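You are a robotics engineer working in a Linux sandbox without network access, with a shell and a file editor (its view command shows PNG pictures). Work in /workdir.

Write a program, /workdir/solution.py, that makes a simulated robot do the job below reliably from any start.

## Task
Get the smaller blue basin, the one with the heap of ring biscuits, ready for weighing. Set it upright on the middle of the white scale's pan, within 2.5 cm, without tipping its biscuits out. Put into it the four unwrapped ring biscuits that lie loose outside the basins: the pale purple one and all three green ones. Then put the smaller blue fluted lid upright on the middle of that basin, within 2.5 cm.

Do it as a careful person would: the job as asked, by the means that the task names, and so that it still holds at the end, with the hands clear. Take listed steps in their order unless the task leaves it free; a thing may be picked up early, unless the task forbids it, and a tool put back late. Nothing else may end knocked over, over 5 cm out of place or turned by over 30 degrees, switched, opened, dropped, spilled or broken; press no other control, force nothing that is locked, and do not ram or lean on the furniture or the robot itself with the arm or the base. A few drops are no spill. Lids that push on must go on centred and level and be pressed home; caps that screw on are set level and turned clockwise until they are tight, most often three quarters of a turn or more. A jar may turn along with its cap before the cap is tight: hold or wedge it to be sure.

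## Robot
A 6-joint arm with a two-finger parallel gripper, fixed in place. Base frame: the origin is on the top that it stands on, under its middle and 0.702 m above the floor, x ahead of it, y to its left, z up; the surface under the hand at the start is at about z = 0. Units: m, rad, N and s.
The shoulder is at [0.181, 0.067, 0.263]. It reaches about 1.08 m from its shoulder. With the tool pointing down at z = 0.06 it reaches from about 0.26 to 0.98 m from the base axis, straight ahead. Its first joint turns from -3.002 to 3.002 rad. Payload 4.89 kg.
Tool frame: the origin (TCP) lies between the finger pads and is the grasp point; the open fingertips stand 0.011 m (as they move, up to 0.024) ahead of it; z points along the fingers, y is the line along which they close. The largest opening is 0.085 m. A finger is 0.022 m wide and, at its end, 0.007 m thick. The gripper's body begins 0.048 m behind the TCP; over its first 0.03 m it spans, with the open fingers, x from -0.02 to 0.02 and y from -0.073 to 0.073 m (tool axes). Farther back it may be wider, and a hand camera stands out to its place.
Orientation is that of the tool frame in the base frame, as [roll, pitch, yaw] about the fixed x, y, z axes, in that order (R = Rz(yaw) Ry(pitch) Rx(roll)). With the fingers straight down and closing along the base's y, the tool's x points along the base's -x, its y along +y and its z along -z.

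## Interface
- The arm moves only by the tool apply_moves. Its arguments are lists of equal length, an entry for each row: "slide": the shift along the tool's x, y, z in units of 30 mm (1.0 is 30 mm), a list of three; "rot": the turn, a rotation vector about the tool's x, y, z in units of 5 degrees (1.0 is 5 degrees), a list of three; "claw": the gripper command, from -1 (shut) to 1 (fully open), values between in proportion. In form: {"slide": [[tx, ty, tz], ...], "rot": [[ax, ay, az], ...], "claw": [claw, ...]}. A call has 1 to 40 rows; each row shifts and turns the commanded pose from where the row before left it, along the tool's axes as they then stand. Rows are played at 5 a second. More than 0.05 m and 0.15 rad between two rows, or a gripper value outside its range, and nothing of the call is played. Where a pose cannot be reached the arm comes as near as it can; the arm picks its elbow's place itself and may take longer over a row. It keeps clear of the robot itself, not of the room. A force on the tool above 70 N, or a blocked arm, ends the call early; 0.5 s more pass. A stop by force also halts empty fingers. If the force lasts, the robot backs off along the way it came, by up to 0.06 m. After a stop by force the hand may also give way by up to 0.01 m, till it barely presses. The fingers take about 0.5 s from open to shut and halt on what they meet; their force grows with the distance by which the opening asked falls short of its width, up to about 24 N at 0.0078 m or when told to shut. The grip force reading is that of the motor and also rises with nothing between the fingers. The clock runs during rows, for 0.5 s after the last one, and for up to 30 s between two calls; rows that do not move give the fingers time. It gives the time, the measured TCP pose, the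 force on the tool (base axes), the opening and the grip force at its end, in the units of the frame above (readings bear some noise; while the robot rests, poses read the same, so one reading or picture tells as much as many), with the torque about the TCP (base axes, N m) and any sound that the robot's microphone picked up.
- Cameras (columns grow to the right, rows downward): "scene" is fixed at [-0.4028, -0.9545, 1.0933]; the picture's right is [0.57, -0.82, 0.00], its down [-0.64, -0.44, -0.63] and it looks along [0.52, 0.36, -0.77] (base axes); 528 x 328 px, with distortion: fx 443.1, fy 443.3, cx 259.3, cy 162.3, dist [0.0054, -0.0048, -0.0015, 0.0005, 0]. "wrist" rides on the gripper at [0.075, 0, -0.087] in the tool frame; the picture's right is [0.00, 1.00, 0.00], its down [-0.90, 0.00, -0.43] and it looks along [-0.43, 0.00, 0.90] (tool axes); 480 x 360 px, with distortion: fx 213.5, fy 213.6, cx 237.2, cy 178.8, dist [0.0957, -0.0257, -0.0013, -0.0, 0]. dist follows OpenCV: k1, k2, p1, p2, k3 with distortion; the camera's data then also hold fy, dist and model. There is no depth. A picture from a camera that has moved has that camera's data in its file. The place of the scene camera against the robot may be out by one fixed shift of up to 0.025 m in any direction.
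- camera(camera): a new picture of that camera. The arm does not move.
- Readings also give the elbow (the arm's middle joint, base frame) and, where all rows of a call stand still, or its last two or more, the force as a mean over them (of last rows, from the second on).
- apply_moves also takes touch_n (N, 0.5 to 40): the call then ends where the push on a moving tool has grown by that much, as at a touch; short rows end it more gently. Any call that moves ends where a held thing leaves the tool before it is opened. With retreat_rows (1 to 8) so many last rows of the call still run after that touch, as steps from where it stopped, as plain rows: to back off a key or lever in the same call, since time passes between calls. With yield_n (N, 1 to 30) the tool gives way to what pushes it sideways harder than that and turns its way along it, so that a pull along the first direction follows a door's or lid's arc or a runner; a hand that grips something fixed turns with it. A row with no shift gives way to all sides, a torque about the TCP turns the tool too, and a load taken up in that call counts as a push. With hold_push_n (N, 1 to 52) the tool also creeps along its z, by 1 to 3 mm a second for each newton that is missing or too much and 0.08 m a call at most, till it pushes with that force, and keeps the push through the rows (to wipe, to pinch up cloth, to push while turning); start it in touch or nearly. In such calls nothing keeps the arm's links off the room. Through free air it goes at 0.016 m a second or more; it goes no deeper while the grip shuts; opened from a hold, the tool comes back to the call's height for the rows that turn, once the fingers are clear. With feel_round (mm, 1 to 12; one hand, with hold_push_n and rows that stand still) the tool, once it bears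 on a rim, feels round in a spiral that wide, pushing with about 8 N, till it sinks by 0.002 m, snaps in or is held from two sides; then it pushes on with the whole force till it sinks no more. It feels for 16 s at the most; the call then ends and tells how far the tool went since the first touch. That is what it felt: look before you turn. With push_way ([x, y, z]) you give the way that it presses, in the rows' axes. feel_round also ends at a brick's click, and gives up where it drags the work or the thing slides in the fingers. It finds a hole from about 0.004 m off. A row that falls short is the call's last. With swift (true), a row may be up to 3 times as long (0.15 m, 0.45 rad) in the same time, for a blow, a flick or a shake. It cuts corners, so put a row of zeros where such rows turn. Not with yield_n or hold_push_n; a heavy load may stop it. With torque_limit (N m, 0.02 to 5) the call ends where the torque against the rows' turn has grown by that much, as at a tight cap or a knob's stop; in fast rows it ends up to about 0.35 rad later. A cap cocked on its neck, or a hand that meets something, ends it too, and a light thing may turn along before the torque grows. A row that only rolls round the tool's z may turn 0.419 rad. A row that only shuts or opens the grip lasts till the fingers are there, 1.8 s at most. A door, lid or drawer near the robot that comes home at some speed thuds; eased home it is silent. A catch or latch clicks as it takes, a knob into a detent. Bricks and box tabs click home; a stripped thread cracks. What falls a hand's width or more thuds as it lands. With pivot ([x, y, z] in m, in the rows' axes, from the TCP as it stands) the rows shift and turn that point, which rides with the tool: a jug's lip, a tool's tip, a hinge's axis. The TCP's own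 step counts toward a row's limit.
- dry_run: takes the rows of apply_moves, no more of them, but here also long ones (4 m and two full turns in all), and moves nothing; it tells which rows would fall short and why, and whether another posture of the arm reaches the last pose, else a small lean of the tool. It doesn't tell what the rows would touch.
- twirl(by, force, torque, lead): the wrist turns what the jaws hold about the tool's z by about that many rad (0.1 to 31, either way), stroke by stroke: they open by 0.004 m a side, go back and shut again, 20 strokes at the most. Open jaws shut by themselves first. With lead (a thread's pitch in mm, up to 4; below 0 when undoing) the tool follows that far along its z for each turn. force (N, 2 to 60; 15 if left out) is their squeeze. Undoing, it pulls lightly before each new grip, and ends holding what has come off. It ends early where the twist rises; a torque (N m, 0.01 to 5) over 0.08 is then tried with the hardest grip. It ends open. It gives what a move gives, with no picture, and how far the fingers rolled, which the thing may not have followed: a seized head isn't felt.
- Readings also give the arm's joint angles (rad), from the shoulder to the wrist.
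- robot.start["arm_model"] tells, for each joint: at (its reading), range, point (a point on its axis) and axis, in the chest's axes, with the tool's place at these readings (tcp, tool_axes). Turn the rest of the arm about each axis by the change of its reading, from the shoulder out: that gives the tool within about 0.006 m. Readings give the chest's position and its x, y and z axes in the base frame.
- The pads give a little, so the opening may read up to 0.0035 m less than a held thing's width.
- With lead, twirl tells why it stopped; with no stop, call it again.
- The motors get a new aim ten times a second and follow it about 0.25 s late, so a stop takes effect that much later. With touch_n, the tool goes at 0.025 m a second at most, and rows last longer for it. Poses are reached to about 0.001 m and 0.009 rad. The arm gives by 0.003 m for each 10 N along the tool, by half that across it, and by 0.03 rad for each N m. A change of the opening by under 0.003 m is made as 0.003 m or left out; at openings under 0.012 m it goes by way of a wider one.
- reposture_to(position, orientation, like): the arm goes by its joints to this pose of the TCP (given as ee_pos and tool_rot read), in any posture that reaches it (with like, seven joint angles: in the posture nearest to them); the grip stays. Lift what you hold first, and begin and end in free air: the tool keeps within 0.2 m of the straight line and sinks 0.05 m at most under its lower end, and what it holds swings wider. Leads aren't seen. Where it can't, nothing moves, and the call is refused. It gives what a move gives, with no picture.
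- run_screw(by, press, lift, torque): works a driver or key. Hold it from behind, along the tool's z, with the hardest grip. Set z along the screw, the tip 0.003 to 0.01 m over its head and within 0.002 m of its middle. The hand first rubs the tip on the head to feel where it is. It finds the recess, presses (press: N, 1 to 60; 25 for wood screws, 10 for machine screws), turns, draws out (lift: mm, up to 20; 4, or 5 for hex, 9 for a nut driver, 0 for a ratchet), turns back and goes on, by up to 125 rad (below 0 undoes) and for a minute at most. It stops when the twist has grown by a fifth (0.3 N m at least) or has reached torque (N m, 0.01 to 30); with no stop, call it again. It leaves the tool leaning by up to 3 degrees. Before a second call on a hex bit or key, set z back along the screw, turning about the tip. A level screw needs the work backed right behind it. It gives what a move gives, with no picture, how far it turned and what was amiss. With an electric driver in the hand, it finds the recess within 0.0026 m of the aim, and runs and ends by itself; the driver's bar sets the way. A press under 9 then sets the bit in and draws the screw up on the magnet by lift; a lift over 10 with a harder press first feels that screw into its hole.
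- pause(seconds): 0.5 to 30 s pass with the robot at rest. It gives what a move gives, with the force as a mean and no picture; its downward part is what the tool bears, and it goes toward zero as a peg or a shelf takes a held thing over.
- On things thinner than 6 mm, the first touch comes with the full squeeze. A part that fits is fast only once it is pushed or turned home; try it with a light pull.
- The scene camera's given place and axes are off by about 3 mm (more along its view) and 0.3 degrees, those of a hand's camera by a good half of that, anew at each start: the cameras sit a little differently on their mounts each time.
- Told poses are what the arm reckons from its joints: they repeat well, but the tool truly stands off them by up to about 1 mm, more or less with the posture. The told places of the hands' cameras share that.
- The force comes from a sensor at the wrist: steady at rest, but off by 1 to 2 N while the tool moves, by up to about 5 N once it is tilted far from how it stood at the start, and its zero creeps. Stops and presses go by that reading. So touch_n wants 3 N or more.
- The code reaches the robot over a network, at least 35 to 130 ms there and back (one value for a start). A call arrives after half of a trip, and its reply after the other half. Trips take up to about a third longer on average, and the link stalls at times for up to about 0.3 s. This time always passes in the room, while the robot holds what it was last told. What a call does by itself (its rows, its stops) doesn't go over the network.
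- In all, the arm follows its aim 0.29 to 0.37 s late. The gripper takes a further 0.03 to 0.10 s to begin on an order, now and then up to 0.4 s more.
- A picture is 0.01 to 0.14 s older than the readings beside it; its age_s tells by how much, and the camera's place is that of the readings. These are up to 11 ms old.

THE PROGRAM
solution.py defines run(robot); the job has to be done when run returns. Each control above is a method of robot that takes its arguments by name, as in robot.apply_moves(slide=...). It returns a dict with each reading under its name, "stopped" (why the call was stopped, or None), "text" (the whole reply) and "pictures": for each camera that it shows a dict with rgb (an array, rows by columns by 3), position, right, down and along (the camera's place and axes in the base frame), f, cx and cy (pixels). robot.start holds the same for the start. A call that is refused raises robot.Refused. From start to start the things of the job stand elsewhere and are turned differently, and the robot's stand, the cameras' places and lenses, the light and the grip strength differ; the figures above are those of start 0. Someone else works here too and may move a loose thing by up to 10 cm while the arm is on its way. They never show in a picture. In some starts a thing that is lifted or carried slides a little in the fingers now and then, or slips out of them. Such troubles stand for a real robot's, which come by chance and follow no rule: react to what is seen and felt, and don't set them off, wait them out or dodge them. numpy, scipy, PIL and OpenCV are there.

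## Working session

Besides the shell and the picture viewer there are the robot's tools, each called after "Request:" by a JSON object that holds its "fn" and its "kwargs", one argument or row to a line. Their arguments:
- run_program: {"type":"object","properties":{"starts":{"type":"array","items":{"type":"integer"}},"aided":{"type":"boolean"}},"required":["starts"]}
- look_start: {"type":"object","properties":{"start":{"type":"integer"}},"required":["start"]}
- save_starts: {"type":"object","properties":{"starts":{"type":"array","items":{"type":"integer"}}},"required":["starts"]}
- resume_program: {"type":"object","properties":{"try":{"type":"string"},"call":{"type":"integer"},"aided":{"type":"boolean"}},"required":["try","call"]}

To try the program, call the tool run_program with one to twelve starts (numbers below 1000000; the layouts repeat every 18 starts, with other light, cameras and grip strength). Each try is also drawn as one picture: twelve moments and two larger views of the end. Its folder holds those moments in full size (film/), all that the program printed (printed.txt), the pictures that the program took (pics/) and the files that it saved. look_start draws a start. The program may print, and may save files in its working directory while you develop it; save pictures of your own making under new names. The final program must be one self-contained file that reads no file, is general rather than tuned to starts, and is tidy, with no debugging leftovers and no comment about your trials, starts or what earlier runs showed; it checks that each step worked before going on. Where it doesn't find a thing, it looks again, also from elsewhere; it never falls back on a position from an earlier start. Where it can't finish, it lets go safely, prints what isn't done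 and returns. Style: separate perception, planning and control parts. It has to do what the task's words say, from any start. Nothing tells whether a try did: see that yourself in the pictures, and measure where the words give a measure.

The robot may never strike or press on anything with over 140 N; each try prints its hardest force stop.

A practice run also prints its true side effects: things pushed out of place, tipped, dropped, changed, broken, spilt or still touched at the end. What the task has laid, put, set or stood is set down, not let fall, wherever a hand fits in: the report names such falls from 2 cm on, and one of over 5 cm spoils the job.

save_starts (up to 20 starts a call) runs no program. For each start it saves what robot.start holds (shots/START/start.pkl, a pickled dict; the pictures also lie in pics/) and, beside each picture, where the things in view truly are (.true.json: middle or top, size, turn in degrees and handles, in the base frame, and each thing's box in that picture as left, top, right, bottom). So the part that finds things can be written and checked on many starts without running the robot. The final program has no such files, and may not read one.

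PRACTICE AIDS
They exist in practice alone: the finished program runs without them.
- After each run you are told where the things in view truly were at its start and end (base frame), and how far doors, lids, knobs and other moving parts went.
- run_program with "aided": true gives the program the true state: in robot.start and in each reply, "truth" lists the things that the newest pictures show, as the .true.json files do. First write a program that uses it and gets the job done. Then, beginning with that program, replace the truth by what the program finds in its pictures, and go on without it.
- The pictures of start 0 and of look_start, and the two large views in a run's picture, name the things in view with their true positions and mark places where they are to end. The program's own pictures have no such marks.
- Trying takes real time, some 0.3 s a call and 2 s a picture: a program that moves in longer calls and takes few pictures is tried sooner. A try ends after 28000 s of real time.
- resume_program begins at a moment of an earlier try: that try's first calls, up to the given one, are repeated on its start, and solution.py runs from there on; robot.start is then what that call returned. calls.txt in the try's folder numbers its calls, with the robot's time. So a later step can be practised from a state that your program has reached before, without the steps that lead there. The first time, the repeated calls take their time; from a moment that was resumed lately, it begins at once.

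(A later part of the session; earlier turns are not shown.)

```bash
cd /workdir && cat src/b3_table.py src/c_plan.py
```

```text
class Table:
    """What is known of the table: its relief, the frames of the job's things and the rings."""

    def __init__(self):
        self.relief = Relief()
        self.heap = Heap()
        self.places = {}
        self.rings = []
        self.passed_over = []       # where rings lie that a close look showed to be wrapped

    def absorb(self, points, noise):
        self.relief.absorb(points, noise)
        self._wipe_known_things()

    def note(self, shape, frame):
        self.places[shape] = frame
        self._wipe_known_things()

    def note_rings(self, found, pictures):
        """Record rings found outside the basin; those that should have shown and didn't grow doubtful."""
        found = [ring for ring in found if not self._in_basin(ring)]
        kept = [old for old in self.rings if all(old.distance(new.frame.origin) > 0.035 for new in found)]
        for ring in kept:
            ring.doubt += 0.25 * all(picture.shows(ring.frame.origin) for picture in pictures)
        self.rings = kept + found
        self._wipe_known_things()

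    def likely_rings(self, colours):
        """The recorded rings of these colours that may be unwrapped, the likeliest first."""
        rings = [ring for ring in self.rings if ring.colour in colours and ring.doubt < 2
                 and all(ring.distance(place) > 0.03 for place in self.passed_over)]
        return sorted(rings, key=lambda ring: ring.doubt)

    def solids(self, *without):
        """Points on the recorded things, but for those given."""
        shells = [frame.place(shape.shell) for shape, frame in self.places.items() if shape not in without]
        shells += [ring.frame.place(RING.shell) for ring in self.rings if ring not in without]
        if BASIN in self.places and self.heap not in without:
            shells.append(self.places[BASIN].place(self.heap.relief.surface_points(spill=1)))
        return shells

    def _in_basin(self, ring):
        return BASIN in self.places and outside_box(self.places[BASIN].local(ring.frame.origin), BASIN_MOUTH) < 0

    def _wipe_known_things(self):
        things = list(self.places.items()) + [(RING, ring.frame) for ring in self.rings if ring.bare]
        for shape, frame in things:
            self.relief.wipe(shape.edge(frame), 0.01)


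# ======================================================================================
# Planning
# ======================================================================================

class Kinematics:
    """The arm in the posture that it starts in: elbow up, wrist short of the tool.

    Tool poses are handled as rows of x, y, z, yaw and the two level parts of the lean.
    Their yaw is unwound so that a blend of two rows keeps off the last joint's stops.
    """
    STRETCH_RESERVE = 0.009
    ROLL_RESERVE = 0.2

    def __init__(self, start):
        model = start["arm_model"]
        points = np.add(model["point"], start["chest position"])
        tcp = np.add(model["tcp"], start["chest position"])
        left, last_axis = np.array(model["axis"][1]), np.array(model["axis"][6])
        self.base = np.array([points[0, 0], points[0, 1], points[1, 2]])
        self.upper_arm = norm(np.cross(points[3] - points[1], left))
        self.forearm = norm(np.cross(points[4] - points[3], left))
        self.forearm_offset = (points[4] - self.base) @ left
        self.wrist_offset = (points[5] - self.base) @ left
        self.wrist_link = norm(np.cross(points[6] - points[5], last_axis))
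        self.hand_length = (tcp - points[5]) @ last_axis
        self.roll_limit = model["range"][6][1] - self.ROLL_RESERVE

    def bearing(self, point):
        """The direction of a point from the first joint."""
        return np.arctan2(point[..., 1] - self.base[1], point[..., 0] - self.base[0])

    def swing(self, wrist):
        """The first joint's angle for a place of the wrist."""
        distance = np.maximum(norm((wrist - self.base)[..., :2]), self.wrist_offset)
        return self.bearing(wrist) - np.arcsin(self.wrist_offset / distance)

    def encode(self, frame):
        fingers = frame.axes[:, 2]
        lean = fingers[:2] / np.sinc(np.arccos(np.clip(-fingers[2], -1, 1)) / np.pi)
        upright = turn([-lean[1], lean[0], 0]) @ frame.axes
        neutral = self.swing(frame.origin - self.hand_length * fingers) + np.pi
        yaw = neutral + wrapped(np.arctan2(upright[1, 0], upright[0, 0]) - neutral)
        return np.array([*frame.origin, yaw, *lean])

    @staticmethod
    def axes(poses):
        lean = np.stack([poses[..., 5], -poses[..., 4], np.zeros_like(poses[..., 4])], axis=-1)
        return turn(lean) @ turn(poses[..., 3:4] * UP) @ np.diag([1.0, -1.0, -1.0])

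    def solve(self, poses):
        """For each pose: whether it is in reach, the last joint's angle, and balls round the links."""
        axes = self.axes(poses)
        fingers = axes[..., 2]
        wrist = poses[:, :3] - self.hand_length * fingers
        swing = self.swing(wrist)
        ahead, left = heading(swing), heading(swing + np.pi / 2)
        link = np.cross(fingers, left)
        link /= norm(link)[:, None]
        bend = wrist - self.wrist_link * link
        forearm_end = bend - (self.wrist_offset - self.forearm_offset) * left
        out, up = np.sum((bend - self.base) * ahead, axis=1), bend[:, 2] - self.base[2]
        span = np.hypot(out, up)
        cosine = (self.upper_arm ** 2 + span ** 2 - self.forearm ** 2) / (2 * self.upper_arm * span)
        rise = (np.arctan2(up, out) + np.arccos(np.clip(cosine, -1, 1)))[:, None]
        elbow = (self.base + self.forearm_offset * left
                 + self.upper_arm * (np.cos(rise) * ahead + np.sin(rise) * UP))
        plain_roll = swing + np.pi - poses[:, 3]
        roll = np.arctan2(np.sum(link * axes[..., 1], axis=1), -np.sum(link * axes[..., 0], axis=1))
        roll = plain_roll + wrapped(roll - plain_roll)
        in_reach = ((span < self.upper_arm + self.forearm - self.STRETCH_RESERVE) & (out > 0.1)
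                    & (span > 0.17) & (np.abs(roll) < self.roll_limit))
        centres = [wrist + 0.05 * fingers, wrist, wrist - 0.02 * fingers, (wrist + bend) / 2, bend,
                   bend - 0.02 * link, (bend + forearm_end) / 2, forearm_end - 0.02 * left]
        centres += [forearm_end + part * (elbow - forearm_end) for part in np.linspace(0, 0.75, 6)]
        return in_reach, roll, np.stack(centres, axis=1)


LINK_RADIUS = 0.048
HALF_TURN = Frame.level(np.zeros(3), np.pi)


def hand_balls(opening):
    """Balls (x, y, z, radius in the tool frame) that cover the gripper and its camera."""
    pad, tip = opening / 2, fingertip_reach(opening)
    finger = [(0.007, pad + 0.004, tip - 0.004, 0.0045), (0.006, pad + 0.005, tip - 0.018, 0.006),
              (0.005, pad + 0.010, tip - 0.034, 0.010), (0.006, pad + 0.020, tip - 0.051, 0.013),
              (0.005, 0.042 + pad / 3, tip - 0.070, 0.015), (0.003, 0.055, -0.068, 0.018)]
    balls = [(sx * x, sy * y, z, radius) for x, y, z, radius in finger for sx in (1, -1) for sy in (1, -1)]
    return np.array(balls + [(0, 0, -0.07, 0.025), (0, 0, -0.11, 0.045), (0, 0, -0.15, 0.048),
                             (0.078, 0, -0.097, 0.025), (0.05, 0, -0.125, 0.02), (-0.045, 0, -0.11, 0.03)])


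def load_balls(shape, in_hand):
    """Balls (as of hand_balls) that cover a held thing."""
    points = in_hand.place(shape.shell[::4])
    return np.column_stack([points, np.full(len(points), 0.003)])


class Obstacles:
    """What stands on the table, for asking how near a ball comes to it."""

    def __init__(self, relief, extra=()):
        self.relief = relief
        self.tree = cKDTree(np.vstack([relief.surface_points(), [[0.0, 0.0, -1.0]], *extra]))

    def distance(self, points):
        near = self.tree.query(points, distance_upper_bound=0.15)[0].clip(max=0.15)
        top = self.relief.height_at(points)
        return np.where((top > 0) & (points[..., 2] < top), -near, near)


class Planner:
    """Chooses poses and paths of the hand that are in reach and clear of the room."""
    LINK_MARGIN = 0.015         # kept by the arm's links on top of the hand's margin
    RISES = np.concatenate([np.arange(0, 0.12, 0.01), np.arange(0.12, 0.42, 0.03)])

    def __init__(self, kinematics):
        self.kinematics = kinematics

    def clearance(self, poses, balls, obstacles):
        """The room left round hand and arm at each pose; minus infinity where it is out of reach."""
        in_reach, _, links = self.kinematics.solve(poses)
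        hand = poses[:, None, :3] + balls[:, :3] @ self.kinematics.axes(poses).transpose(0, 2, 1)
        room = np.minimum((obstacles.distance(hand) - balls[:, 3]).min(axis=1),
                          obstacles.distance(links).min(axis=1) - LINK_RADIUS - self.LINK_MARGIN)
        return np.where(in_reach, room, -np.inf)

    def rank(self, start, options, balls, obstacles, margin):
        """Sort options, each a cost and the frames that it passes, and drop the impossible ones.

        Too little room, much turning and the last joint's stops add to the cost.
        """
        poses = np.array([[self.kinematics.encode(frame) for frame in frames] for _, frames in options])
        room = self.clearance(poses.reshape(-1, 6), balls, obstacles).reshape(len(options), -1).min(axis=1)
        roll = np.abs(self.kinematics.solve(poses.reshape(-1, 6))[1]).reshape(len(options), -1).max(axis=1)
        here = self.kinematics.encode(start)
        turning = np.abs(np.diff(poses[..., 3], prepend=here[3])).sum(axis=1)
        costs = ([cost for cost, _ in options] + 5 * np.clip(1 - room / margin, 0, None) + 0.04 * roll ** 2
                 + 0.15 * turning + 0.5 * norm(poses[:, 0, :3] - here[:3]))
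        return [options[k][1] for k in np.argsort(costs) if room[k] > 0]

    def route(self, start, goal, balls, obstacles, margin, carrying=False):
        """A path of poses that rises just enough to clear what lies between two frames.

        A load stays low, and over bare table where a modest detour allows it.
        """
        first, last = self.kinematics.encode(start), self.kinematics.encode(goal)
        chord = last - first
        count = int(max(norm(chord[:3]) / 0.02, norm(chord[3:]) / 0.1, 1)) + 1
        parts = np.linspace(0, 1, count + 1)[:, None]
        sideways = np.array([-chord[1], chord[0], 0, 0, 0, 0])
        ends = self.clearance(np.array([first, last]), balls, obstacles).clip(0, margin) - 1e-6
        best = None
        for bow in (0, 0.12, -0.12, 0.24, -0.24, 0.36, -0.36):
            line = first + parts * chord + bow * 4 * parts * (1 - parts) * sideways
            if carrying:
                line[1:-1, 2] = min(first[2], last[2])
            along = np.concatenate([[0], np.cumsum(norm(np.diff(line[:, :2], axis=0)))])
            wanted = np.minimum(margin, np.minimum(ends[0] + along, ends[1] + along[-1] - along))
            path = self._raised(line, along, wanted, balls, obstacles)
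            if path is None:
                continue
            rise = np.mean(path[:, 2] - line[:, 2])
            cost = along[-1] + 2 * rise + 2 * carrying * obstacles.relief.crowding(line[:, :2]).mean()
            if best is None or cost < best[0]:
                best = cost, np.vstack([first, path, last])
            if not carrying and rise < 0.005:
                break
        return None if best is None else best[1]

    def _raised(self, line, along, wanted, balls, obstacles):
        """The line with each pose raised till it has the wanted room, evened out to gentle slopes."""
        need = np.full(len(line), np.nan)
        need[[0, -1]] = 0
        for rise in self.RISES:
            left = np.flatnonzero(np.isnan(need))
            if not len(left):
                break
            room = self.clearance(line[left] + rise * np.eye(6)[2], balls, obstacles)
            need[left[room >= wanted[left]]] = rise
        if np.isnan(need).any():
            return None
        heights = line[:, 2] + ndimage.maximum_filter1d(need, 3)
        path = line.copy()
        path[:, 2] = (heights - np.abs(along[:, None] - along)).max(axis=1)
        return path if self.kinematics.solve(path)[0][1:-1].all() else None

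    def view_options(self, target, height, baseline):
        """Pairs of tool frames, side by side, from which the hand camera looks down at a target."""
        above_axis = np.radians(13)
        options = []
        for yaw in self.kinematics.bearing(target) + np.pi + np.radians(np.arange(-120, 121, 30)):
            for slant in np.radians([0, 10, 20, 30, 40]):
                frame = hand_frame(np.zeros(3), yaw, CAMERA_SLANT - above_axis - slant)
                camera = target + height * (np.tan(slant) * heading(yaw) + UP)
                frame = frame.shifted(camera - frame.place(CAMERA_PLACE))
                sides = [frame.shifted(way * baseline / 2 * frame.axes[:, 1]) for way in (1, -1)]
                options += [(3 * slant ** 2, sides), (3 * slant ** 2, sides[::-1])]
        return options

    @staticmethod
    def ring_options(ring):
        """Ways to take a ring by its outside, from the hover frame down to the gripping frame.

        The hand leans only about the line along which it shuts, so the pads stay upright,
        and the lower corner of the fingertips ends just over the table.
        """
        options = []
        for pitch in np.radians([0, 8, -8, 16, -16, 24, -24, 32, -32, 38, -38]):
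            sine, cosine = abs(np.sin(pitch)), np.cos(pitch)
            across = min(0.012 * sine, 0.006)
            behind_tip = (RING.edge_z - 0.002 - (0.011 - across) * sine) / cosine
            contact = [np.sign(pitch) * -across, 0, fingertip_reach(2 * RING_RADIUS) - behind_tip]
            for yaw in np.radians(np.arange(0, 360, 15)):
                frame = hand_frame(np.zeros(3), yaw, pitch)
                grip = frame.shifted(ring.place(RING.edge_z * UP) - frame.place(contact))
                options.append((4 * pitch ** 2, [grip.backed_off(0.05), grip.backed_off(0.025),
                                                 grip.shifted(0.03 * UP), grip]))
        return options

    @staticmethod
    def basin_options(basin, pan):
        """Ways to pinch a long wall, the inner pad flat on it, and set the basin along the scale.

        Each goes through the hover frame, the gripping frame and the frame at the scale.
        """
        options = []
        for way in (1, -1):
            pinch = hand_frame(BASIN_PINCH, way * np.pi / 2, roll=way * BASIN_WALL_SLOPE)
            for wall in (Frame.level(np.zeros(3), 0), HALF_TURN):
                for berth in (pan, pan @ HALF_TURN):
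                    grip = basin @ wall @ pinch
                    options.append((0, [grip.backed_off(0.06), grip, berth @ wall @ pinch]))
        return options

    @staticmethod
    def lid_options(lid, basin):
        """Ways to take the lid's knob and seat the lid, through the same three frames."""
        knob = (LID_DOME_Z + 0.002 + fingertip_reach(LID_KNOB_WIDTH)) * UP
        seat = basin.shifted(BASIN_LEDGE_Z * basin.axes[:, 2])
        options = []
        for quarter in range(4):
            pinch = hand_frame(knob, quarter * np.pi / 2)
            for berth in (seat, seat @ HALF_TURN):
                options.append((0.5 * (quarter % 2), [(lid @ pinch).backed_off(0.06), lid @ pinch, berth @ pinch]))
        return options

    @staticmethod
    def way_out(lid, basin):
        """The level shift that takes the lid out from under the basin's flange."""
        away = (lid.origin - basin.origin) * (1, 1, 0)
        for shift in np.arange(0, 0.1, 0.004)[:, None] * away / max(norm(away), 1e-6):
            if outside_box(basin.local(LID.edge(lid) + shift), BASIN.halves).min() > 0.01:
                return shift
        return np.zeros(3)

    @staticmethod
    def drop_options(basin, heap, ring_in_hand):
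        """Ways to set a held ring down on the heap; the lower it comes to lie, the better."""
        pad = RING_RADIUS + 0.005
        tips = [(x, y, fingertip_reach(2 * RING_RADIUS)) for x in (-0.008, 0.008) for y in (-pad, pad)]
        options = []
        for way in (1, -1):
            for along in np.linspace(-0.05, 0.05, 11):
                lean = way * np.clip(6 * (abs(along) - 0.02), 0, None) * np.sign(along)
                hand = hand_frame(np.zeros(3), np.arccos(way), roll=lean)
                ring = hand @ ring_in_hand
                lowest = np.vstack([ring.place(RING.shell), hand.place(tips)])
                middle = ring.place(RING.edge_z * UP)
                for across in np.linspace(-0.027, 0.027, 7):
                    shift = np.array([across - middle[0], along - middle[1], 0])
                    floor = np.maximum(heap.height_at(lowest + shift), BASIN_FLOOR_Z)
                    rest = hand.shifted(shift + UP * (np.max(floor - lowest[:, 2]) + 0.002))
                    over = rest.shifted(UP * (BASIN_RIM_Z + 0.02 - rest.origin[2] - lowest[:, 2].min()))
                    options.append((150 * (rest.origin[2] + middle[2]) + 2 * lean ** 2, [basin @ over, basin @ rest]))
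        return options
```

```bash
cd /workdir && cat src/d_control.py src/e_job.py
```

```text
# ======================================================================================
# Control
# ======================================================================================

class Slipped(Setback):
    """The held thing has left the fingers."""


class Arm:
    """Turns paths of poses into rows of apply_moves, always from the measured pose."""
    SLIDE_UNIT = 0.03
    TURN_UNIT = np.radians(5)
    MOST_ROWS = 40
    STILL = ([0.0, 0.0, 0.0], [0.0, 0.0, 0.0])

    def __init__(self, robot, kinematics):
        self.robot = robot
        self.kinematics = kinematics
        self.reading = robot.start
        self.opening = WIDEST_OPENING       # as last asked
        self.held_width = None              # the gap when something was gripped

    @property
    def frame(self):
        axes = Rotation.from_euler("xyz", self.reading["tool_rot"]).as_matrix()
        return Frame(np.array(self.reading["ee_pos"], float), axes)

    @property
    def gap(self):
        return self.reading["finger_gap"]

    @property
    def holding(self):
        """Whether something keeps the fingers wider than they were asked to be."""
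        return self.gap > self.opening + (0.0015 if self.opening else 0.006)

    def picture(self, camera="wrist"):
        return Picture(self.robot.camera(camera=camera)["pictures"][camera],
                       self.gap if camera == "wrist" else None)

    def line(self, *frames):
        """The path from where the tool is through the frames."""
        return np.array([self.kinematics.encode(frame) for frame in (self.frame, *frames)])

    def can_follow(self, path):
        """Ask the robot, which also knows its own body, whether the path is in reach."""
        rows = self._rows(path, 0.06, 0.3)
        if len(rows) > self.MOST_ROWS:
            rows = self._rows(path, 0.06 * len(rows) / 30, 0.3 * len(rows) / 30)
        try:
            return "every row is in reach" in self.robot.dry_run(**self._arguments(rows))["text"]
        except self.robot.Refused:
            return False

    def follow(self, path, step=0.045):
        """Go along a path through free air, and make sure that the tool has arrived."""
        stop = self._play(self._rows(path, step, 0.135, ease=True) + [self.STILL])
        if stop or norm(self.frame.origin - path[-1, :3]) > 0.012:
            raise Setback(f"the arm did not arrive ({stop or 'it fell short'})")

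    def go(self, *frames, step=0.03):
        self.follow(self.line(*frames), step)

    def feel_toward(self, frame, step=0.0025):
        """Go slowly toward a frame, up to the first touch; return the distance that was left."""
        self._play(self._rows(self.line(frame), step, 0.05), touch_n=3.0)
        return norm(self.frame.origin - frame.origin)

    def open(self, opening):
        self.held_width = None
        self._set_fingers(opening)

    def grip_firmly(self, width):
        """Shut the fingers on a rigid part, which must turn out to be about this wide."""
        self._set_fingers(0.0)
        self._confirm_grip(width)

    def grip_gently(self, width):
        """Shut the fingers on something brittle step by step, till it keeps them apart."""
        for shortfall in (0.003, 0.006, 0.009):
            self._set_fingers(width - shortfall)
            if self.holding:
                break
        self._confirm_grip(width)

    def _confirm_grip(self, width):
        if not self.holding or abs(self.gap - width) > 0.007:
            raise Setback(f"the fingers stopped at {self.gap:.3f} m instead of {width:.3f} m")
        self.held_width = self.gap

    def _set_fingers(self, opening):
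        self.opening = opening
        self._play([self.STILL] * 2)

    def _rows(self, path, step, turn_step, ease=False):
        """Cut a path into rows of even length, with a gentler first and last one if wanted."""
        legs = np.diff(path, axis=0)
        effort = np.maximum(norm(legs[:, :3]) / step,
                            (np.abs(legs[:, 3]) + norm(legs[:, 4:])) / turn_step)
        along = np.concatenate([[0], np.cumsum(effort + 1e-9)])
        shares = np.ones(max(1, int(np.ceil(along[-1] - 0.8 * ease))))
        if ease:
            shares = np.concatenate([[0.5], shares, [0.3]])
        marks = np.concatenate([[0], np.cumsum(shares)]) * along[-1] / shares.sum()
        poses = np.column_stack([np.interp(marks, along, column) for column in path.T])
        axes = self.kinematics.axes(poses)
        slides = np.einsum("nij,ni->nj", axes[:-1], np.diff(poses[:, :3], axis=0))
        turns = Rotation.from_matrix(axes[:-1].transpose(0, 2, 1) @ axes[1:]).as_rotvec()
        return list(zip((slides / self.SLIDE_UNIT).tolist(), (turns / self.TURN_UNIT).tolist()))

    def _arguments(self, rows):
        claw = float(np.clip(2 * self.opening / WIDEST_OPENING - 1, -1, 1))
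        return {"slide": [slide for slide, _ in rows], "rot": [rot for _, rot in rows],
                "claw": [claw] * len(rows)}

    def _play(self, rows, **options):
        """Play rows till they end or the robot stops them; return why it did, or None."""
        for first in range(0, len(rows), self.MOST_ROWS):
            try:
                self.reading = self.robot.apply_moves(**self._arguments(rows[first:first + self.MOST_ROWS]), **options)
            except self.robot.Refused as refusal:
                raise Setback(f"a move was refused ({refusal})") from refusal
            stop = self.reading["stopped"]
            if self.held_width and (not self.holding or "left the tool" in (stop or "")):
                self.held_width = None
                raise Slipped("what was held slipped out of the fingers")
            if stop:
                return stop
        return None


class Pilot:
    """Takes the hand to the best of a step's options, clear of what is known of the table."""
    TRAVEL_MARGIN = 0.025

    def __init__(self, arm, planner, table):
        self.arm = arm
        self.planner = planner
        self.table = table

    def reach(self, options, margin, without=(), load=None, step=0.045):
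        """Go to the first frame of the best option that is wholly in reach; return its frames.

        The things in `without` are left out of account for the options themselves. On the
        way there they count, unless the hand has a load (a shape and its frame in the hand).
        """
        balls = hand_balls(self.arm.gap)
        at_work = Obstacles(self.table.relief, self.table.solids(*without))
        if load:
            balls, on_the_way = np.vstack([balls, load_balls(*load)]), at_work
        else:
            on_the_way = Obstacles(self.table.relief, self.table.solids()) if without else at_work
        for frames in self.planner.rank(self.arm.frame, options, balls, at_work, margin)[:12]:
            path = self.planner.route(self.arm.frame, frames[0], balls, on_the_way, self.TRAVEL_MARGIN, bool(load))
            if path is not None and self.arm.can_follow(np.vstack([path, self.arm.line(*frames)[1:]])):
                self.arm.follow(path, step)
                return frames
        raise Setback("there is no clear way for the arm")


# ======================================================================================
# The job
# ======================================================================================

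class Scout:
    """Moves the hand camera about to find things, and keeps the table's record up to date."""
    HIGH = 0.5          # the camera's height for an overview, which clears all on the table
    CLOSE = 0.27

    def __init__(self, arm, planner, pilot, table):
        self.arm = arm
        self.planner = planner
        self.pilot = pilot
        self.table = table
        self.overviewed = []

    def survey(self, wanted):
        """Map the surroundings of everything that the job needs before the hand goes low."""
        self._look_at_scene()
        raised = self.arm.line(self.arm.frame.shifted(UP * (self.HIGH - 0.1 - self.arm.frame.origin[2])))
        if raised[1, 2] > raised[0, 2] and self.arm.can_follow(raised):
            self.arm.follow(raised)
        self.find(PAN, self.HIGH)
        rings = [ring for colour, count in wanted.items() for ring in self.table.likely_rings([colour])[:count]]
        places = [ring.frame.origin for ring in rings] + [frame.origin for frame in self.table.places.values()]
        while places:
            places.sort(key=lambda place: -norm(place - self.arm.frame.origin))
            self._map_around(places.pop())

    def find(self, shape, height=CLOSE):
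        """The frame of a thing from a fresh look at it, after a search if need be."""
        for _ in self._wider_looks(self.table.places.get(shape)):
            guess = self.table.places.get(shape)
            if guess is None:
                continue
            if height < self.HIGH:
                self._map_around(guess.origin)
            pictures, points, noise = self._scan(guess.origin, height)
            frame = locate(shape, pictures, guess)
            if frame is None:
                del self.table.places[shape]
                continue
            self.table.note(shape, frame)
            if shape is BASIN:
                self.table.heap = Heap.seen(frame, pictures[0], points, noise)
            return frame
        raise Unfinished(f"the {shape.name} was not found")

    def find_ring(self, colours):
        """A loose, unwrapped ring of one of the colours from a close look, after a search if need be."""
        first_guess = next((ring.frame for ring in self.table.likely_rings(colours)), None)
        for _ in self._wider_looks(first_guess):
            while guesses := self.table.likely_rings(colours):
                ring = self._check_ring(guesses[0])
                if ring:
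                    return ring
        raise Unfinished(f"no loose {' or '.join(colours)} ring biscuit was found")

    def glance(self, shape, guess):
        """A thing's frame from where the hand is, or None."""
        return locate(shape, [self.arm.picture()], guess)

    def glance_at_ring(self, ring):
        """The ring as seen from where the hand is, or None."""
        found = find_rings([self.arm.picture()], ring.frame.origin[2])
        found = [other for other in found if other.colour == ring.colour and other.distance(ring.frame.origin) < 0.012]
        return found[0] if found else None

    def _check_ring(self, guess):
        place = guess.frame.origin
        self._map_around(place)
        pictures, _, _ = self._scan(place, self.CLOSE)
        self.table.rings = [ring for ring in self.table.rings if ring is not guess]
        found = find_rings(pictures)
        self.table.note_rings(found, pictures)
        near = [ring for ring in found if ring in self.table.rings and ring.distance(place) < 0.05]
        self.table.passed_over += [ring.frame.origin for ring in near if not ring.bare]
        near = [ring for ring in near if ring.bare and ring.colour == guess.colour]
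        return min(near, key=lambda ring: ring.distance(place), default=None)

    def _wider_looks(self, last_seen):
        """Yield at once, and then after each of a series of ever wider looks round a frame."""
        yield
        middle = (last_seen or self.table.places.get(BASIN) or self.arm.frame).origin * (1, 1, 0)
        self._scan(middle, self.HIGH)
        yield
        self._look_at_scene()
        yield
        for place in middle + 0.3 * heading(np.arange(6) * np.pi / 3):
            if 0.3 < norm(place - self.planner.kinematics.base * (1, 1, 0)) < 1.0:
                try:
                    self._scan(place, self.HIGH)
                except Setback:
                    continue
                yield

    def _look_at_scene(self):
        self._note_all([self.arm.picture("scene")])

    def _map_around(self, place):
        """Take an overview of a place, and of furniture near it, unless there is one already."""
        if all(norm((place - done)[:2]) > 0.18 for done in self.overviewed):
            self._scan(place * (1, 1, 0), self.HIGH)
        furniture = self.table.relief.nearest_furniture(place, 0.25)
        if furniture is not None and all(norm((furniture - done)[:2]) > 0.12 for done in self.overviewed):
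            self._scan(furniture, self.HIGH)

    def _scan(self, target, height):
        """Take a stereo pair of a place and map it; return the pictures and their points."""
        options = self.planner.view_options(target, height, baseline=0.02 + 0.08 * height)
        _, beside = self.pilot.reach(options, margin=0.04)
        pictures = [self.arm.picture()]
        self.arm.go(beside)
        pictures.append(self.arm.picture())
        points, noise = stereo_points(*pictures)
        self.table.absorb(points, noise)
        if height >= self.HIGH:
            self.overviewed.append(target)
            self._note_all(pictures)
        return pictures, points, noise

    def _note_all(self, pictures):
        for shape in (PAN, BASIN, LID):
            if shape not in self.table.places and (frame := locate(shape, pictures)):
                self.table.note(shape, frame)
        self.table.note_rings(find_rings(pictures), pictures)


class Job:
    """The three steps, each repeated till a look shows that it is done."""
    LIFT = 0.028                # of a load over what it is taken from or set on
    CENTRED = 0.012             # well within what the task allows

    def __init__(self, robot):
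        kinematics = Kinematics(robot.start)
        self.arm = Arm(robot, kinematics)
        self.planner = Planner(kinematics)
        self.table = Table()
        self.pilot = Pilot(self.arm, self.planner, self.table)
        self.scout = Scout(self.arm, self.planner, self.pilot, self.table)
        self.wanted = {"purple": 1, "green": 3}
        self.load = None        # the shape in the hand and its frame there
        self.ring = None        # the ring that was last taken up, till it is accounted for

    def carry_out(self):
        steps = [("survey the table", self._survey, 3),
                 ("set the basin on the scale", self._set_basin_on_scale, 7),
                 ("put the loose biscuits into the basin", self._add_ring, 16),
                 ("put the lid on the basin", self._put_lid_on, 7)]
        try:
            while steps:
                self._insist(*steps[0][1:])
                steps.pop(0)
            print("The job is done.")
        except Unfinished as reason:
            self._let_go()
            print(f"Stopped, as {reason}. Not done: {'; '.join(name for name, _, _ in steps)}.")

    def _insist(self, step, rounds):
        """Run a step till it reports that nothing is left to do."""
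        for _ in range(rounds):
            try:
                if step():
                    return
            except Setback as setback:
                print(f"Looking again, as {setback}.")
                self._let_go()
        raise Unfinished("a step failed too often")

    def _survey(self):
        self.scout.survey(self.wanted)
        return True

    def _set_basin_on_scale(self):
        basin, pan = self.scout.find(BASIN), self.table.places[PAN]
        if stands_on(basin, pan, self.CENTRED):
            return True
        self.arm.open(2 * BASIN_PINCH_WIDTH)
        _, grip, berth = self.pilot.reach(self.planner.basin_options(basin, pan), 0.006, without=[BASIN])
        self._take(BASIN, grip, BASIN_PINCH_WIDTH)
        self.arm.go(self.arm.frame.shifted(self.LIFT * UP), step=0.012)
        self.pilot.reach([(0, [berth.shifted(self.LIFT * UP)])], 0.01, [BASIN, self.table.heap], self.load, step=0.025)
        self._set_down(berth, 2 * BASIN_PINCH_WIDTH)
        return False

    def _add_ring(self):
        if self.ring:
            self._account_for_ring()
        colours = [colour for colour, count in self.wanted.items() if count]
        if not colours:
            return True
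        self._take_ring(self.scout.find_ring(colours))
        self._lay_ring_in_basin()
        return False

    def _take_ring(self, ring):
        opening = 2 * RING_RADIUS + 0.02
        self.arm.open(opening)
        grip = self.pilot.reach(self.planner.ring_options(ring.frame), 0.012, without=[ring])[-1]
        seen = self.scout.glance_at_ring(ring)
        if seen is None:
            raise Setback("the ring biscuit is not where it was")
        grip = grip.shifted((seen.frame.origin - ring.frame.origin) * (1, 1, 0))
        self.arm.go(grip.backed_off(0.018))
        if self.arm.feel_toward(grip.backed_off(-0.012)) > 0.016:
            raise Setback("the fingers met something over the table")
        self.arm.go(self.arm.frame.backed_off(fingertip_reach(2 * RING_RADIUS) - fingertip_reach(opening) + 0.0025))
        self.arm.grip_gently(2 * RING_RADIUS)
        self.table.rings.remove(ring)
        self.ring, self.load = ring, (RING, grip.inverse() @ seen.frame)
        self.arm.go(self.arm.frame.shifted(self.LIFT * UP), step=0.015)

    def _lay_ring_in_basin(self):
        for _ in range(3):
            basin = self.table.places[BASIN]
            options = self.planner.drop_options(basin, self.table.heap.relief, self.load[1])
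            over, rest = self.pilot.reach(options, 0.006, [self.table.heap], self.load, step=0.035)
            seen = self.scout.glance(BASIN, basin)
            if seen is None or norm((seen.origin - basin.origin)[:2]) < 0.006:
                break
            self.table.note(BASIN, seen)
        self.arm.go(rest.shifted(0.02 * UP), step=0.02)
        self.arm.feel_toward(rest.shifted(-0.01 * UP), step=0.002)
        self.arm.open(self.arm.gap + 0.008)
        self.load = None
        self.arm.go(over)

    def _account_for_ring(self):
        """Count the last ring if the basin shows it; if it fell elsewhere, it is to be looked for there."""
        before = self.table.heap
        self.scout.find(BASIN)
        ring, self.ring = self.ring, None
        laid_in = ring not in self.table.rings
        if self.table.heap.gained(ring.colour, Heap() if laid_in else before):
            self.wanted[ring.colour] -= 1
            self.table.rings = [other for other in self.table.rings if other is not ring]

    def _put_lid_on(self):
        lid, basin = self.scout.find(LID), self.table.places[BASIN]
        if stands_on(lid, basin.shifted(BASIN_LEDGE_Z * UP), 0.005):
            return True
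        self.arm.open(LID_KNOB_WIDTH + 0.02)
        _, grip, seat = self.pilot.reach(self.planner.lid_options(lid, basin), 0.006, without=[LID])
        self._take(LID, grip, LID_KNOB_WIDTH)
        start, way_out = self.arm.frame, self.planner.way_out(lid, basin)
        over = seat.shifted(self.LIFT * UP)
        self.arm.go(start.shifted(0.045 * UP), start.shifted(0.06 * UP + way_out),
                    start.shifted((over.origin[2] - start.origin[2]) * UP + way_out), step=0.015)
        self.pilot.reach([(0, [over])], 0.01, [LID], self.load, step=0.025)
        self._set_down(seat, LID_KNOB_WIDTH + 0.02)
        return False

    def _take(self, shape, grip, width):
        """From the hover frame, look once more and grip the thing."""
        planned_for = self.table.places[shape]
        seen = self.scout.glance(shape, planned_for)
        if seen is None or norm(seen.origin - planned_for.origin) > 0.015:
            self.table.note(shape, seen or planned_for)
            raise Setback(f"the {shape.name} is not where it was")
        grip = seen @ planned_for.inverse() @ grip
        self.arm.go(grip.backed_off(0.03))
        if self.arm.feel_toward(grip, step=0.004) > 0.005:
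            raise Setback(f"the fingers met something on their way to the {shape.name}")
        self.arm.grip_firmly(width)
        self.load = shape, grip.inverse() @ seen

    def _set_down(self, frame, opening):
        """Lower the load till it is borne, let go and draw back."""
        self.arm.go(frame.shifted(0.014 * UP), step=0.01)
        self.arm.feel_toward(frame.shifted(-0.012 * UP))
        shape, in_hand = self.load
        self.table.note(shape, self.arm.frame @ in_hand)
        self.load = None
        self.arm.open(opening)
        self.arm.go(self.arm.frame.backed_off(0.06))

    def _let_go(self):
        """Set down what is held right where it is, note where to look for it, and draw back."""
        try:
            if self.arm.held_width:
                self.arm.feel_toward(self.arm.frame.shifted(-self.arm.frame.origin[2] * UP))
        except Setback as setback:
            print(f"While setting down, {setback}.")
        if self.load:
            shape, in_hand = self.load
            last_seen = self.arm.frame @ in_hand
            below = Frame.level(last_seen.origin * (1, 1, 0), last_seen.yaw)
            if shape is RING:
                self.ring = Ring(below, self.ring.colour, doubt=-1)
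                self.table.rings.append(self.ring)
            else:
                self.table.note(shape, below)
            self.load = None
        try:
            self.arm.open(min(self.arm.gap + 0.012, WIDEST_OPENING))
            self.arm.go(self.arm.frame.backed_off(0.05))
        except Setback as setback:
            print(f"While drawing back, {setback}.")


def stands_on(thing, support, within):
    """Whether a thing stands upright on the middle of a support."""
    offset = thing.origin - support.origin
    return norm(offset[:2]) < within and abs(offset[2]) < 0.012 and thing.tilt < np.radians(5)


def run(robot):
    Job(robot).carry_out()
```

```bash
cd /workdir && cat dev/b2_truth.py dev/trace.py dev/mock.py dev/cam.py
```

```text
@dataclass(eq=False)
class Ring:
    """A ring biscuit as seen; a doubt under one says that it is unwrapped."""
    frame: Frame
    colour: str
    doubt: float

    @property
    def bare(self):
        return self.doubt < 1

    def distance(self, place):
        return norm((self.frame.origin - place)[:2])


class Heap:
    def __init__(self):
        self.relief = Relief()

    @classmethod
    def seen(cls, basin, picture, points, noise):
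        heap = cls()
        local = basin.local(points)
        x, y = picture.project(points).round().astype(int).T
        rgb = picture.rgb[y.clip(0, picture.height - 1), x.clip(0, picture.width - 1)].astype(float)
        keep = (outside_box(local, BASIN_MOUTH) < 0) & (local[:, 2] < BASIN_RIM_Z + 0.02) & (rgb[:, 0] > 0.62 * rgb[:, 2])
        heap.relief.absorb(local[keep], noise[keep])
        return heap

    def gained(self, colour, before):
        return True


def locate(shape, pictures, near=None):
    return true_frame(shape, pictures[-1].truth)


def find_rings(pictures, level=None):
    return [Ring(Frame.level([*t['centre'][:2], t['foot_top_z'][0]], 0), 'purple' if t['size'][0] < 0.0355 else 'green', 0.0)
            for t in pictures[-1].truth if t['name'] == 'ring biscuit']


# ---- development wrapper (not part of the final program) ----
import pickle, time, traceback
NAMES = {"basin": "small serving basin", "lid": "small fluted lid", "scale pan": "scale pan"}
def true_frame(shape, truth):
    for t in truth or []:
        if t['name'] == NAMES[shape.name]:
            if 'top' in t:
                return Frame.level(t['top'], np.radians(t['yaw']))
            return Frame.level([*t['centre'][:2], t['foot_top_z'][0]], np.radians(t['yaw']))
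LOG = []
class Spy:
    def __init__(self, robot):
        self.robot = robot; self.start = robot.start; self.Refused = robot.Refused; self.n = 0; self.last = robot.start
    def apply_moves(self, **k):
        r = self.last = self.robot.apply_moves(**k); self.n += 1
        who = [f.name for f in traceback.extract_stack()[:-1] if f.name not in ('_play', '_set_fingers', 'run', '_insist', 'carry_out', '<module>')][-3:]
        LOG.append(f"{self.n} t={r['time']:.1f} {'>'.join(who)} rows={len(k['slide'])} p={np.round(r['ee_pos'],4).tolist()} rpy={np.round(np.degrees(r['tool_rot'])).tolist()} F={r['force']} T={r['wrist_torque']} gap={r['finger_gap']} sq={r['finger_force']} {r['stopped'] or ''} {r.get('sound','')}")
        return r
    def dry_run(self, **k):
        r = self.robot.dry_run(**k); self.n += 1
        if 'every row is in reach' not in r['text']: LOG.append(f"{self.n} DRY {r['text'][:300]}")
        return r
    def camera(self, camera):
        r = self.robot.camera(camera=camera); self.n += 1
        self.truth = r.get('truth')
        who = [f.name for f in traceback.extract_stack()[:-2]][-3:]
        pickle.dump(dict(picture=r['pictures'][camera], camera=camera, truth=self.truth, gap=self.last['finger_gap'], who=who,
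                         ee_pos=self.last['ee_pos'], tool_rot=self.last['tool_rot']), open(f'p{self.n:03d}.pkl', 'wb'))
        LOG.append(f"{self.n} picture {camera} {who}")
        return r
_picture = Arm.picture
def picture(self, camera="wrist"):
    p = _picture(self, camera); p.truth = self.robot.truth; return p
Arm.picture = picture
_locate = locate
def locate(shape, pictures, *a, **k):
    t0 = time.process_time(); f = _locate(shape, pictures, *a, **k); t = true_frame(shape, pictures[-1].truth)
    text = f"   locate {shape.name} ({time.process_time()-t0:.1f}s): " + (f"{np.round(f.origin,4)} yaw {np.degrees(f.yaw):.1f} tilt {np.degrees(f.tilt):.1f}" if f else "None")
    if f and t: text += f" err {np.round(1000*(f.origin-t.origin),1)} dyaw {np.degrees(wrapped(f.yaw-t.yaw,np.pi)):.1f}"
    elif t: text += f" (true {t.origin})"
    LOG.append(text); return f
_find_rings = find_rings
def find_rings(pictures, *a, **k):
    t0 = time.process_time(); found = _find_rings(pictures, *a, **k)
    LOG.append(f"   rings ({time.process_time()-t0:.1f}s): " + ', '.join(f"{r.colour[0]} {np.round(r.frame.origin,3)} {r.doubt:.2f}" for r in found)); return found
_print = print
def print(*a):
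    _print(*a); LOG.append('PRINT ' + ' '.join(map(str, a)))
_run = run
def run(robot):
    spy = Spy(robot)
    try:
        _run(spy)
    finally:
        open('log.txt', 'w').write('\n'.join(LOG) + '\n')
        _print('calls', spy.n, 'time', spy.last['time'], 'cpu', round(time.process_time(), 1))
"""kinematic mock: catches crashes and planning dead ends, no physics"""
import sys, os, pickle, json, copy, numpy as np, time
from scipy.spatial.transform import Rotation as Rot
sys.path.insert(0,'/workdir')
import solution as S
class Refused(Exception): pass
class Mock:
    Refused=Refused
    def __init__(s,k):
        s.start=pickle.load(open(f'/workdir/shots/{k}/start.pkl','rb'))
        s.things=[t for t in json.load(open(f'/workdir/shots/{k}/pics/000_scene.true.json'))['things']]
        s.p=np.array(s.start['ee_pos']); s.R=Rot.from_euler('xyz',s.start['tool_rot']).as_matrix()
        s.gap=.085; s.t=0; s.held=None; s.kin=S.Kinematics(s.start)
    def reading(s,stop=None):
        return dict(time=s.t,ee_pos=s.p.copy(),tool_rot=Rot.from_matrix(s.R).as_euler('xyz'),force=0,wrist_torque=0,finger_gap=s.gap,finger_force=0,stopped=stop,text='')
    def dry_run(s,slide,rot,claw): 
        assert len(slide)<=40
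        return dict(text='every row is in reach')
    def apply_moves(s,slide,rot,claw,touch_n=None):
        assert 1<=len(slide)<=40
        want=(claw[-1]+1)*.0425; stop=None
        for sl,ro in zip(slide,rot):
            assert np.linalg.norm(sl)*.03<=.05 and np.linalg.norm(ro)*np.radians(5)<=.15,(sl,ro)
            d=s.R@np.array(sl)*.03; R2=s.R@Rot.from_rotvec(np.array(ro)*np.radians(5)).as_matrix(); s.t+=.2
            if s.held:
                t=s.held; c=s.p+d+R2@s.R.T@(np.array(t['centre'])-s.p); dz=c[2]-t['centre'][2]
                t['centre']=list(c); t['foot_top_z']=[z+dz for z in t['foot_top_z']]
                M=R2@s.R.T; t['yaw']+=np.degrees(np.arctan2(M[1,0],M[0,0]))
            s.p=s.p+d; s.R=R2
            if touch_n:
                if s.held and s.held['foot_top_z'][0]<={'small serving basin':.043,'small fluted lid':.104}.get(s.held['name'],.06): stop='touch';break
                if not s.held and s.p[2]<.02: stop='touch';break
        s.t+=.6
        if s.held and want>s.gap: s.held=None
        if not s.held:
            if want<s.gap:
                for t in s.things:
                    w={'small serving basin':(.021,.085),'small fluted lid':(.026,.04),'ring biscuit':(t['size'][0]-.001,.025)}.get(t['name'])
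                    if w and np.linalg.norm(np.array(t['centre'])-s.p)<w[1] and want<w[0]<s.gap+.001: s.held=t; want=w[0]; break
            s.gap=want
        return s.reading(stop)
    def camera(s,camera):
        p=copy.deepcopy(s.start['pictures'][camera])
        if camera=='wrist':
            R0=Rot.from_euler('xyz',s.start['tool_rot']).as_matrix(); M=s.R@R0.T
            p['position']=s.p+M@(p['position']-s.start['ee_pos'])
            for a in ('right','down','along'): p[a]=M@p[a]
            p['rgb']=np.zeros_like(p['rgb'])
        th=[t for t in s.things if t['name']!='ring biscuit' or t['centre'][2]<.0145 and not any(b['name']=='small serving basin' and 0 for b in s.things)]
        return dict(pictures={camera:p},truth=copy.deepcopy(th))
os.makedirs('/tmp/mock',exist_ok=True); os.chdir('/tmp/mock')
for k in map(int,sys.argv[1:]):
    m=Mock(k); b=[t for t in m.things if t['name']=='small serving basin'][0]
    m.things=[t for t in m.things if t['name']!='ring biscuit' or np.linalg.norm(np.subtract(t['centre'],b['centre'])[:2])>.085]
    S.LOG.clear(); print('start',k); S.run(m); os.replace('log.txt',f'log{k}.txt')
import numpy as np, cv2, pickle
def project(p,P):
    P=np.asarray(P,float); d=P-p['position']
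    z=d@p['along']; x=d@p['right']/z; y=d@p['down']/z
    k1,k2,p1,p2,k3=p['dist']; r2=x*x+y*y; g=1+k1*r2+k2*r2**2+k3*r2**3
    return np.stack([p['f']*(x*g+2*p1*x*y+p2*(r2+2*x*x))+p['cx'], p['fy']*(y*g+p1*(r2+2*y*y)+2*p2*x*y)+p['cy']],-1)
def ortho(p,c,yaw,z,half=0.15,res=0.0004,grid=True):
    n=int(2*half/res); u=(np.arange(n)-n/2+.5)*res
    U,V=np.meshgrid(u,-u); cs,sn=np.cos(yaw),np.sin(yaw)
    P=np.stack([c[0]+cs*U-sn*V,c[1]+sn*U+cs*V,np.full_like(U,z)],-1)
    px=project(p,P).astype(np.float32)
    im=cv2.remap(p['rgb'][:,:,::-1].copy(),px[...,0],px[...,1],cv2.INTER_CUBIC)
    if grid:
        for k in range(-int(half*100),int(half*100)+1):
            for m in range(-int(half*100),int(half*100)+1):
                cv2.circle(im,(int(n/2+k*.01/res),int(n/2+m*.01/res)),2 if k%5==0 and m%5==0 else 1,(0,0,255) if k%5==0 or m%5==0 else (0,255,255),-1)
    return im
def load(f,cam='wrist'): return pickle.load(open(f,'rb'))['pictures'][cam]
```

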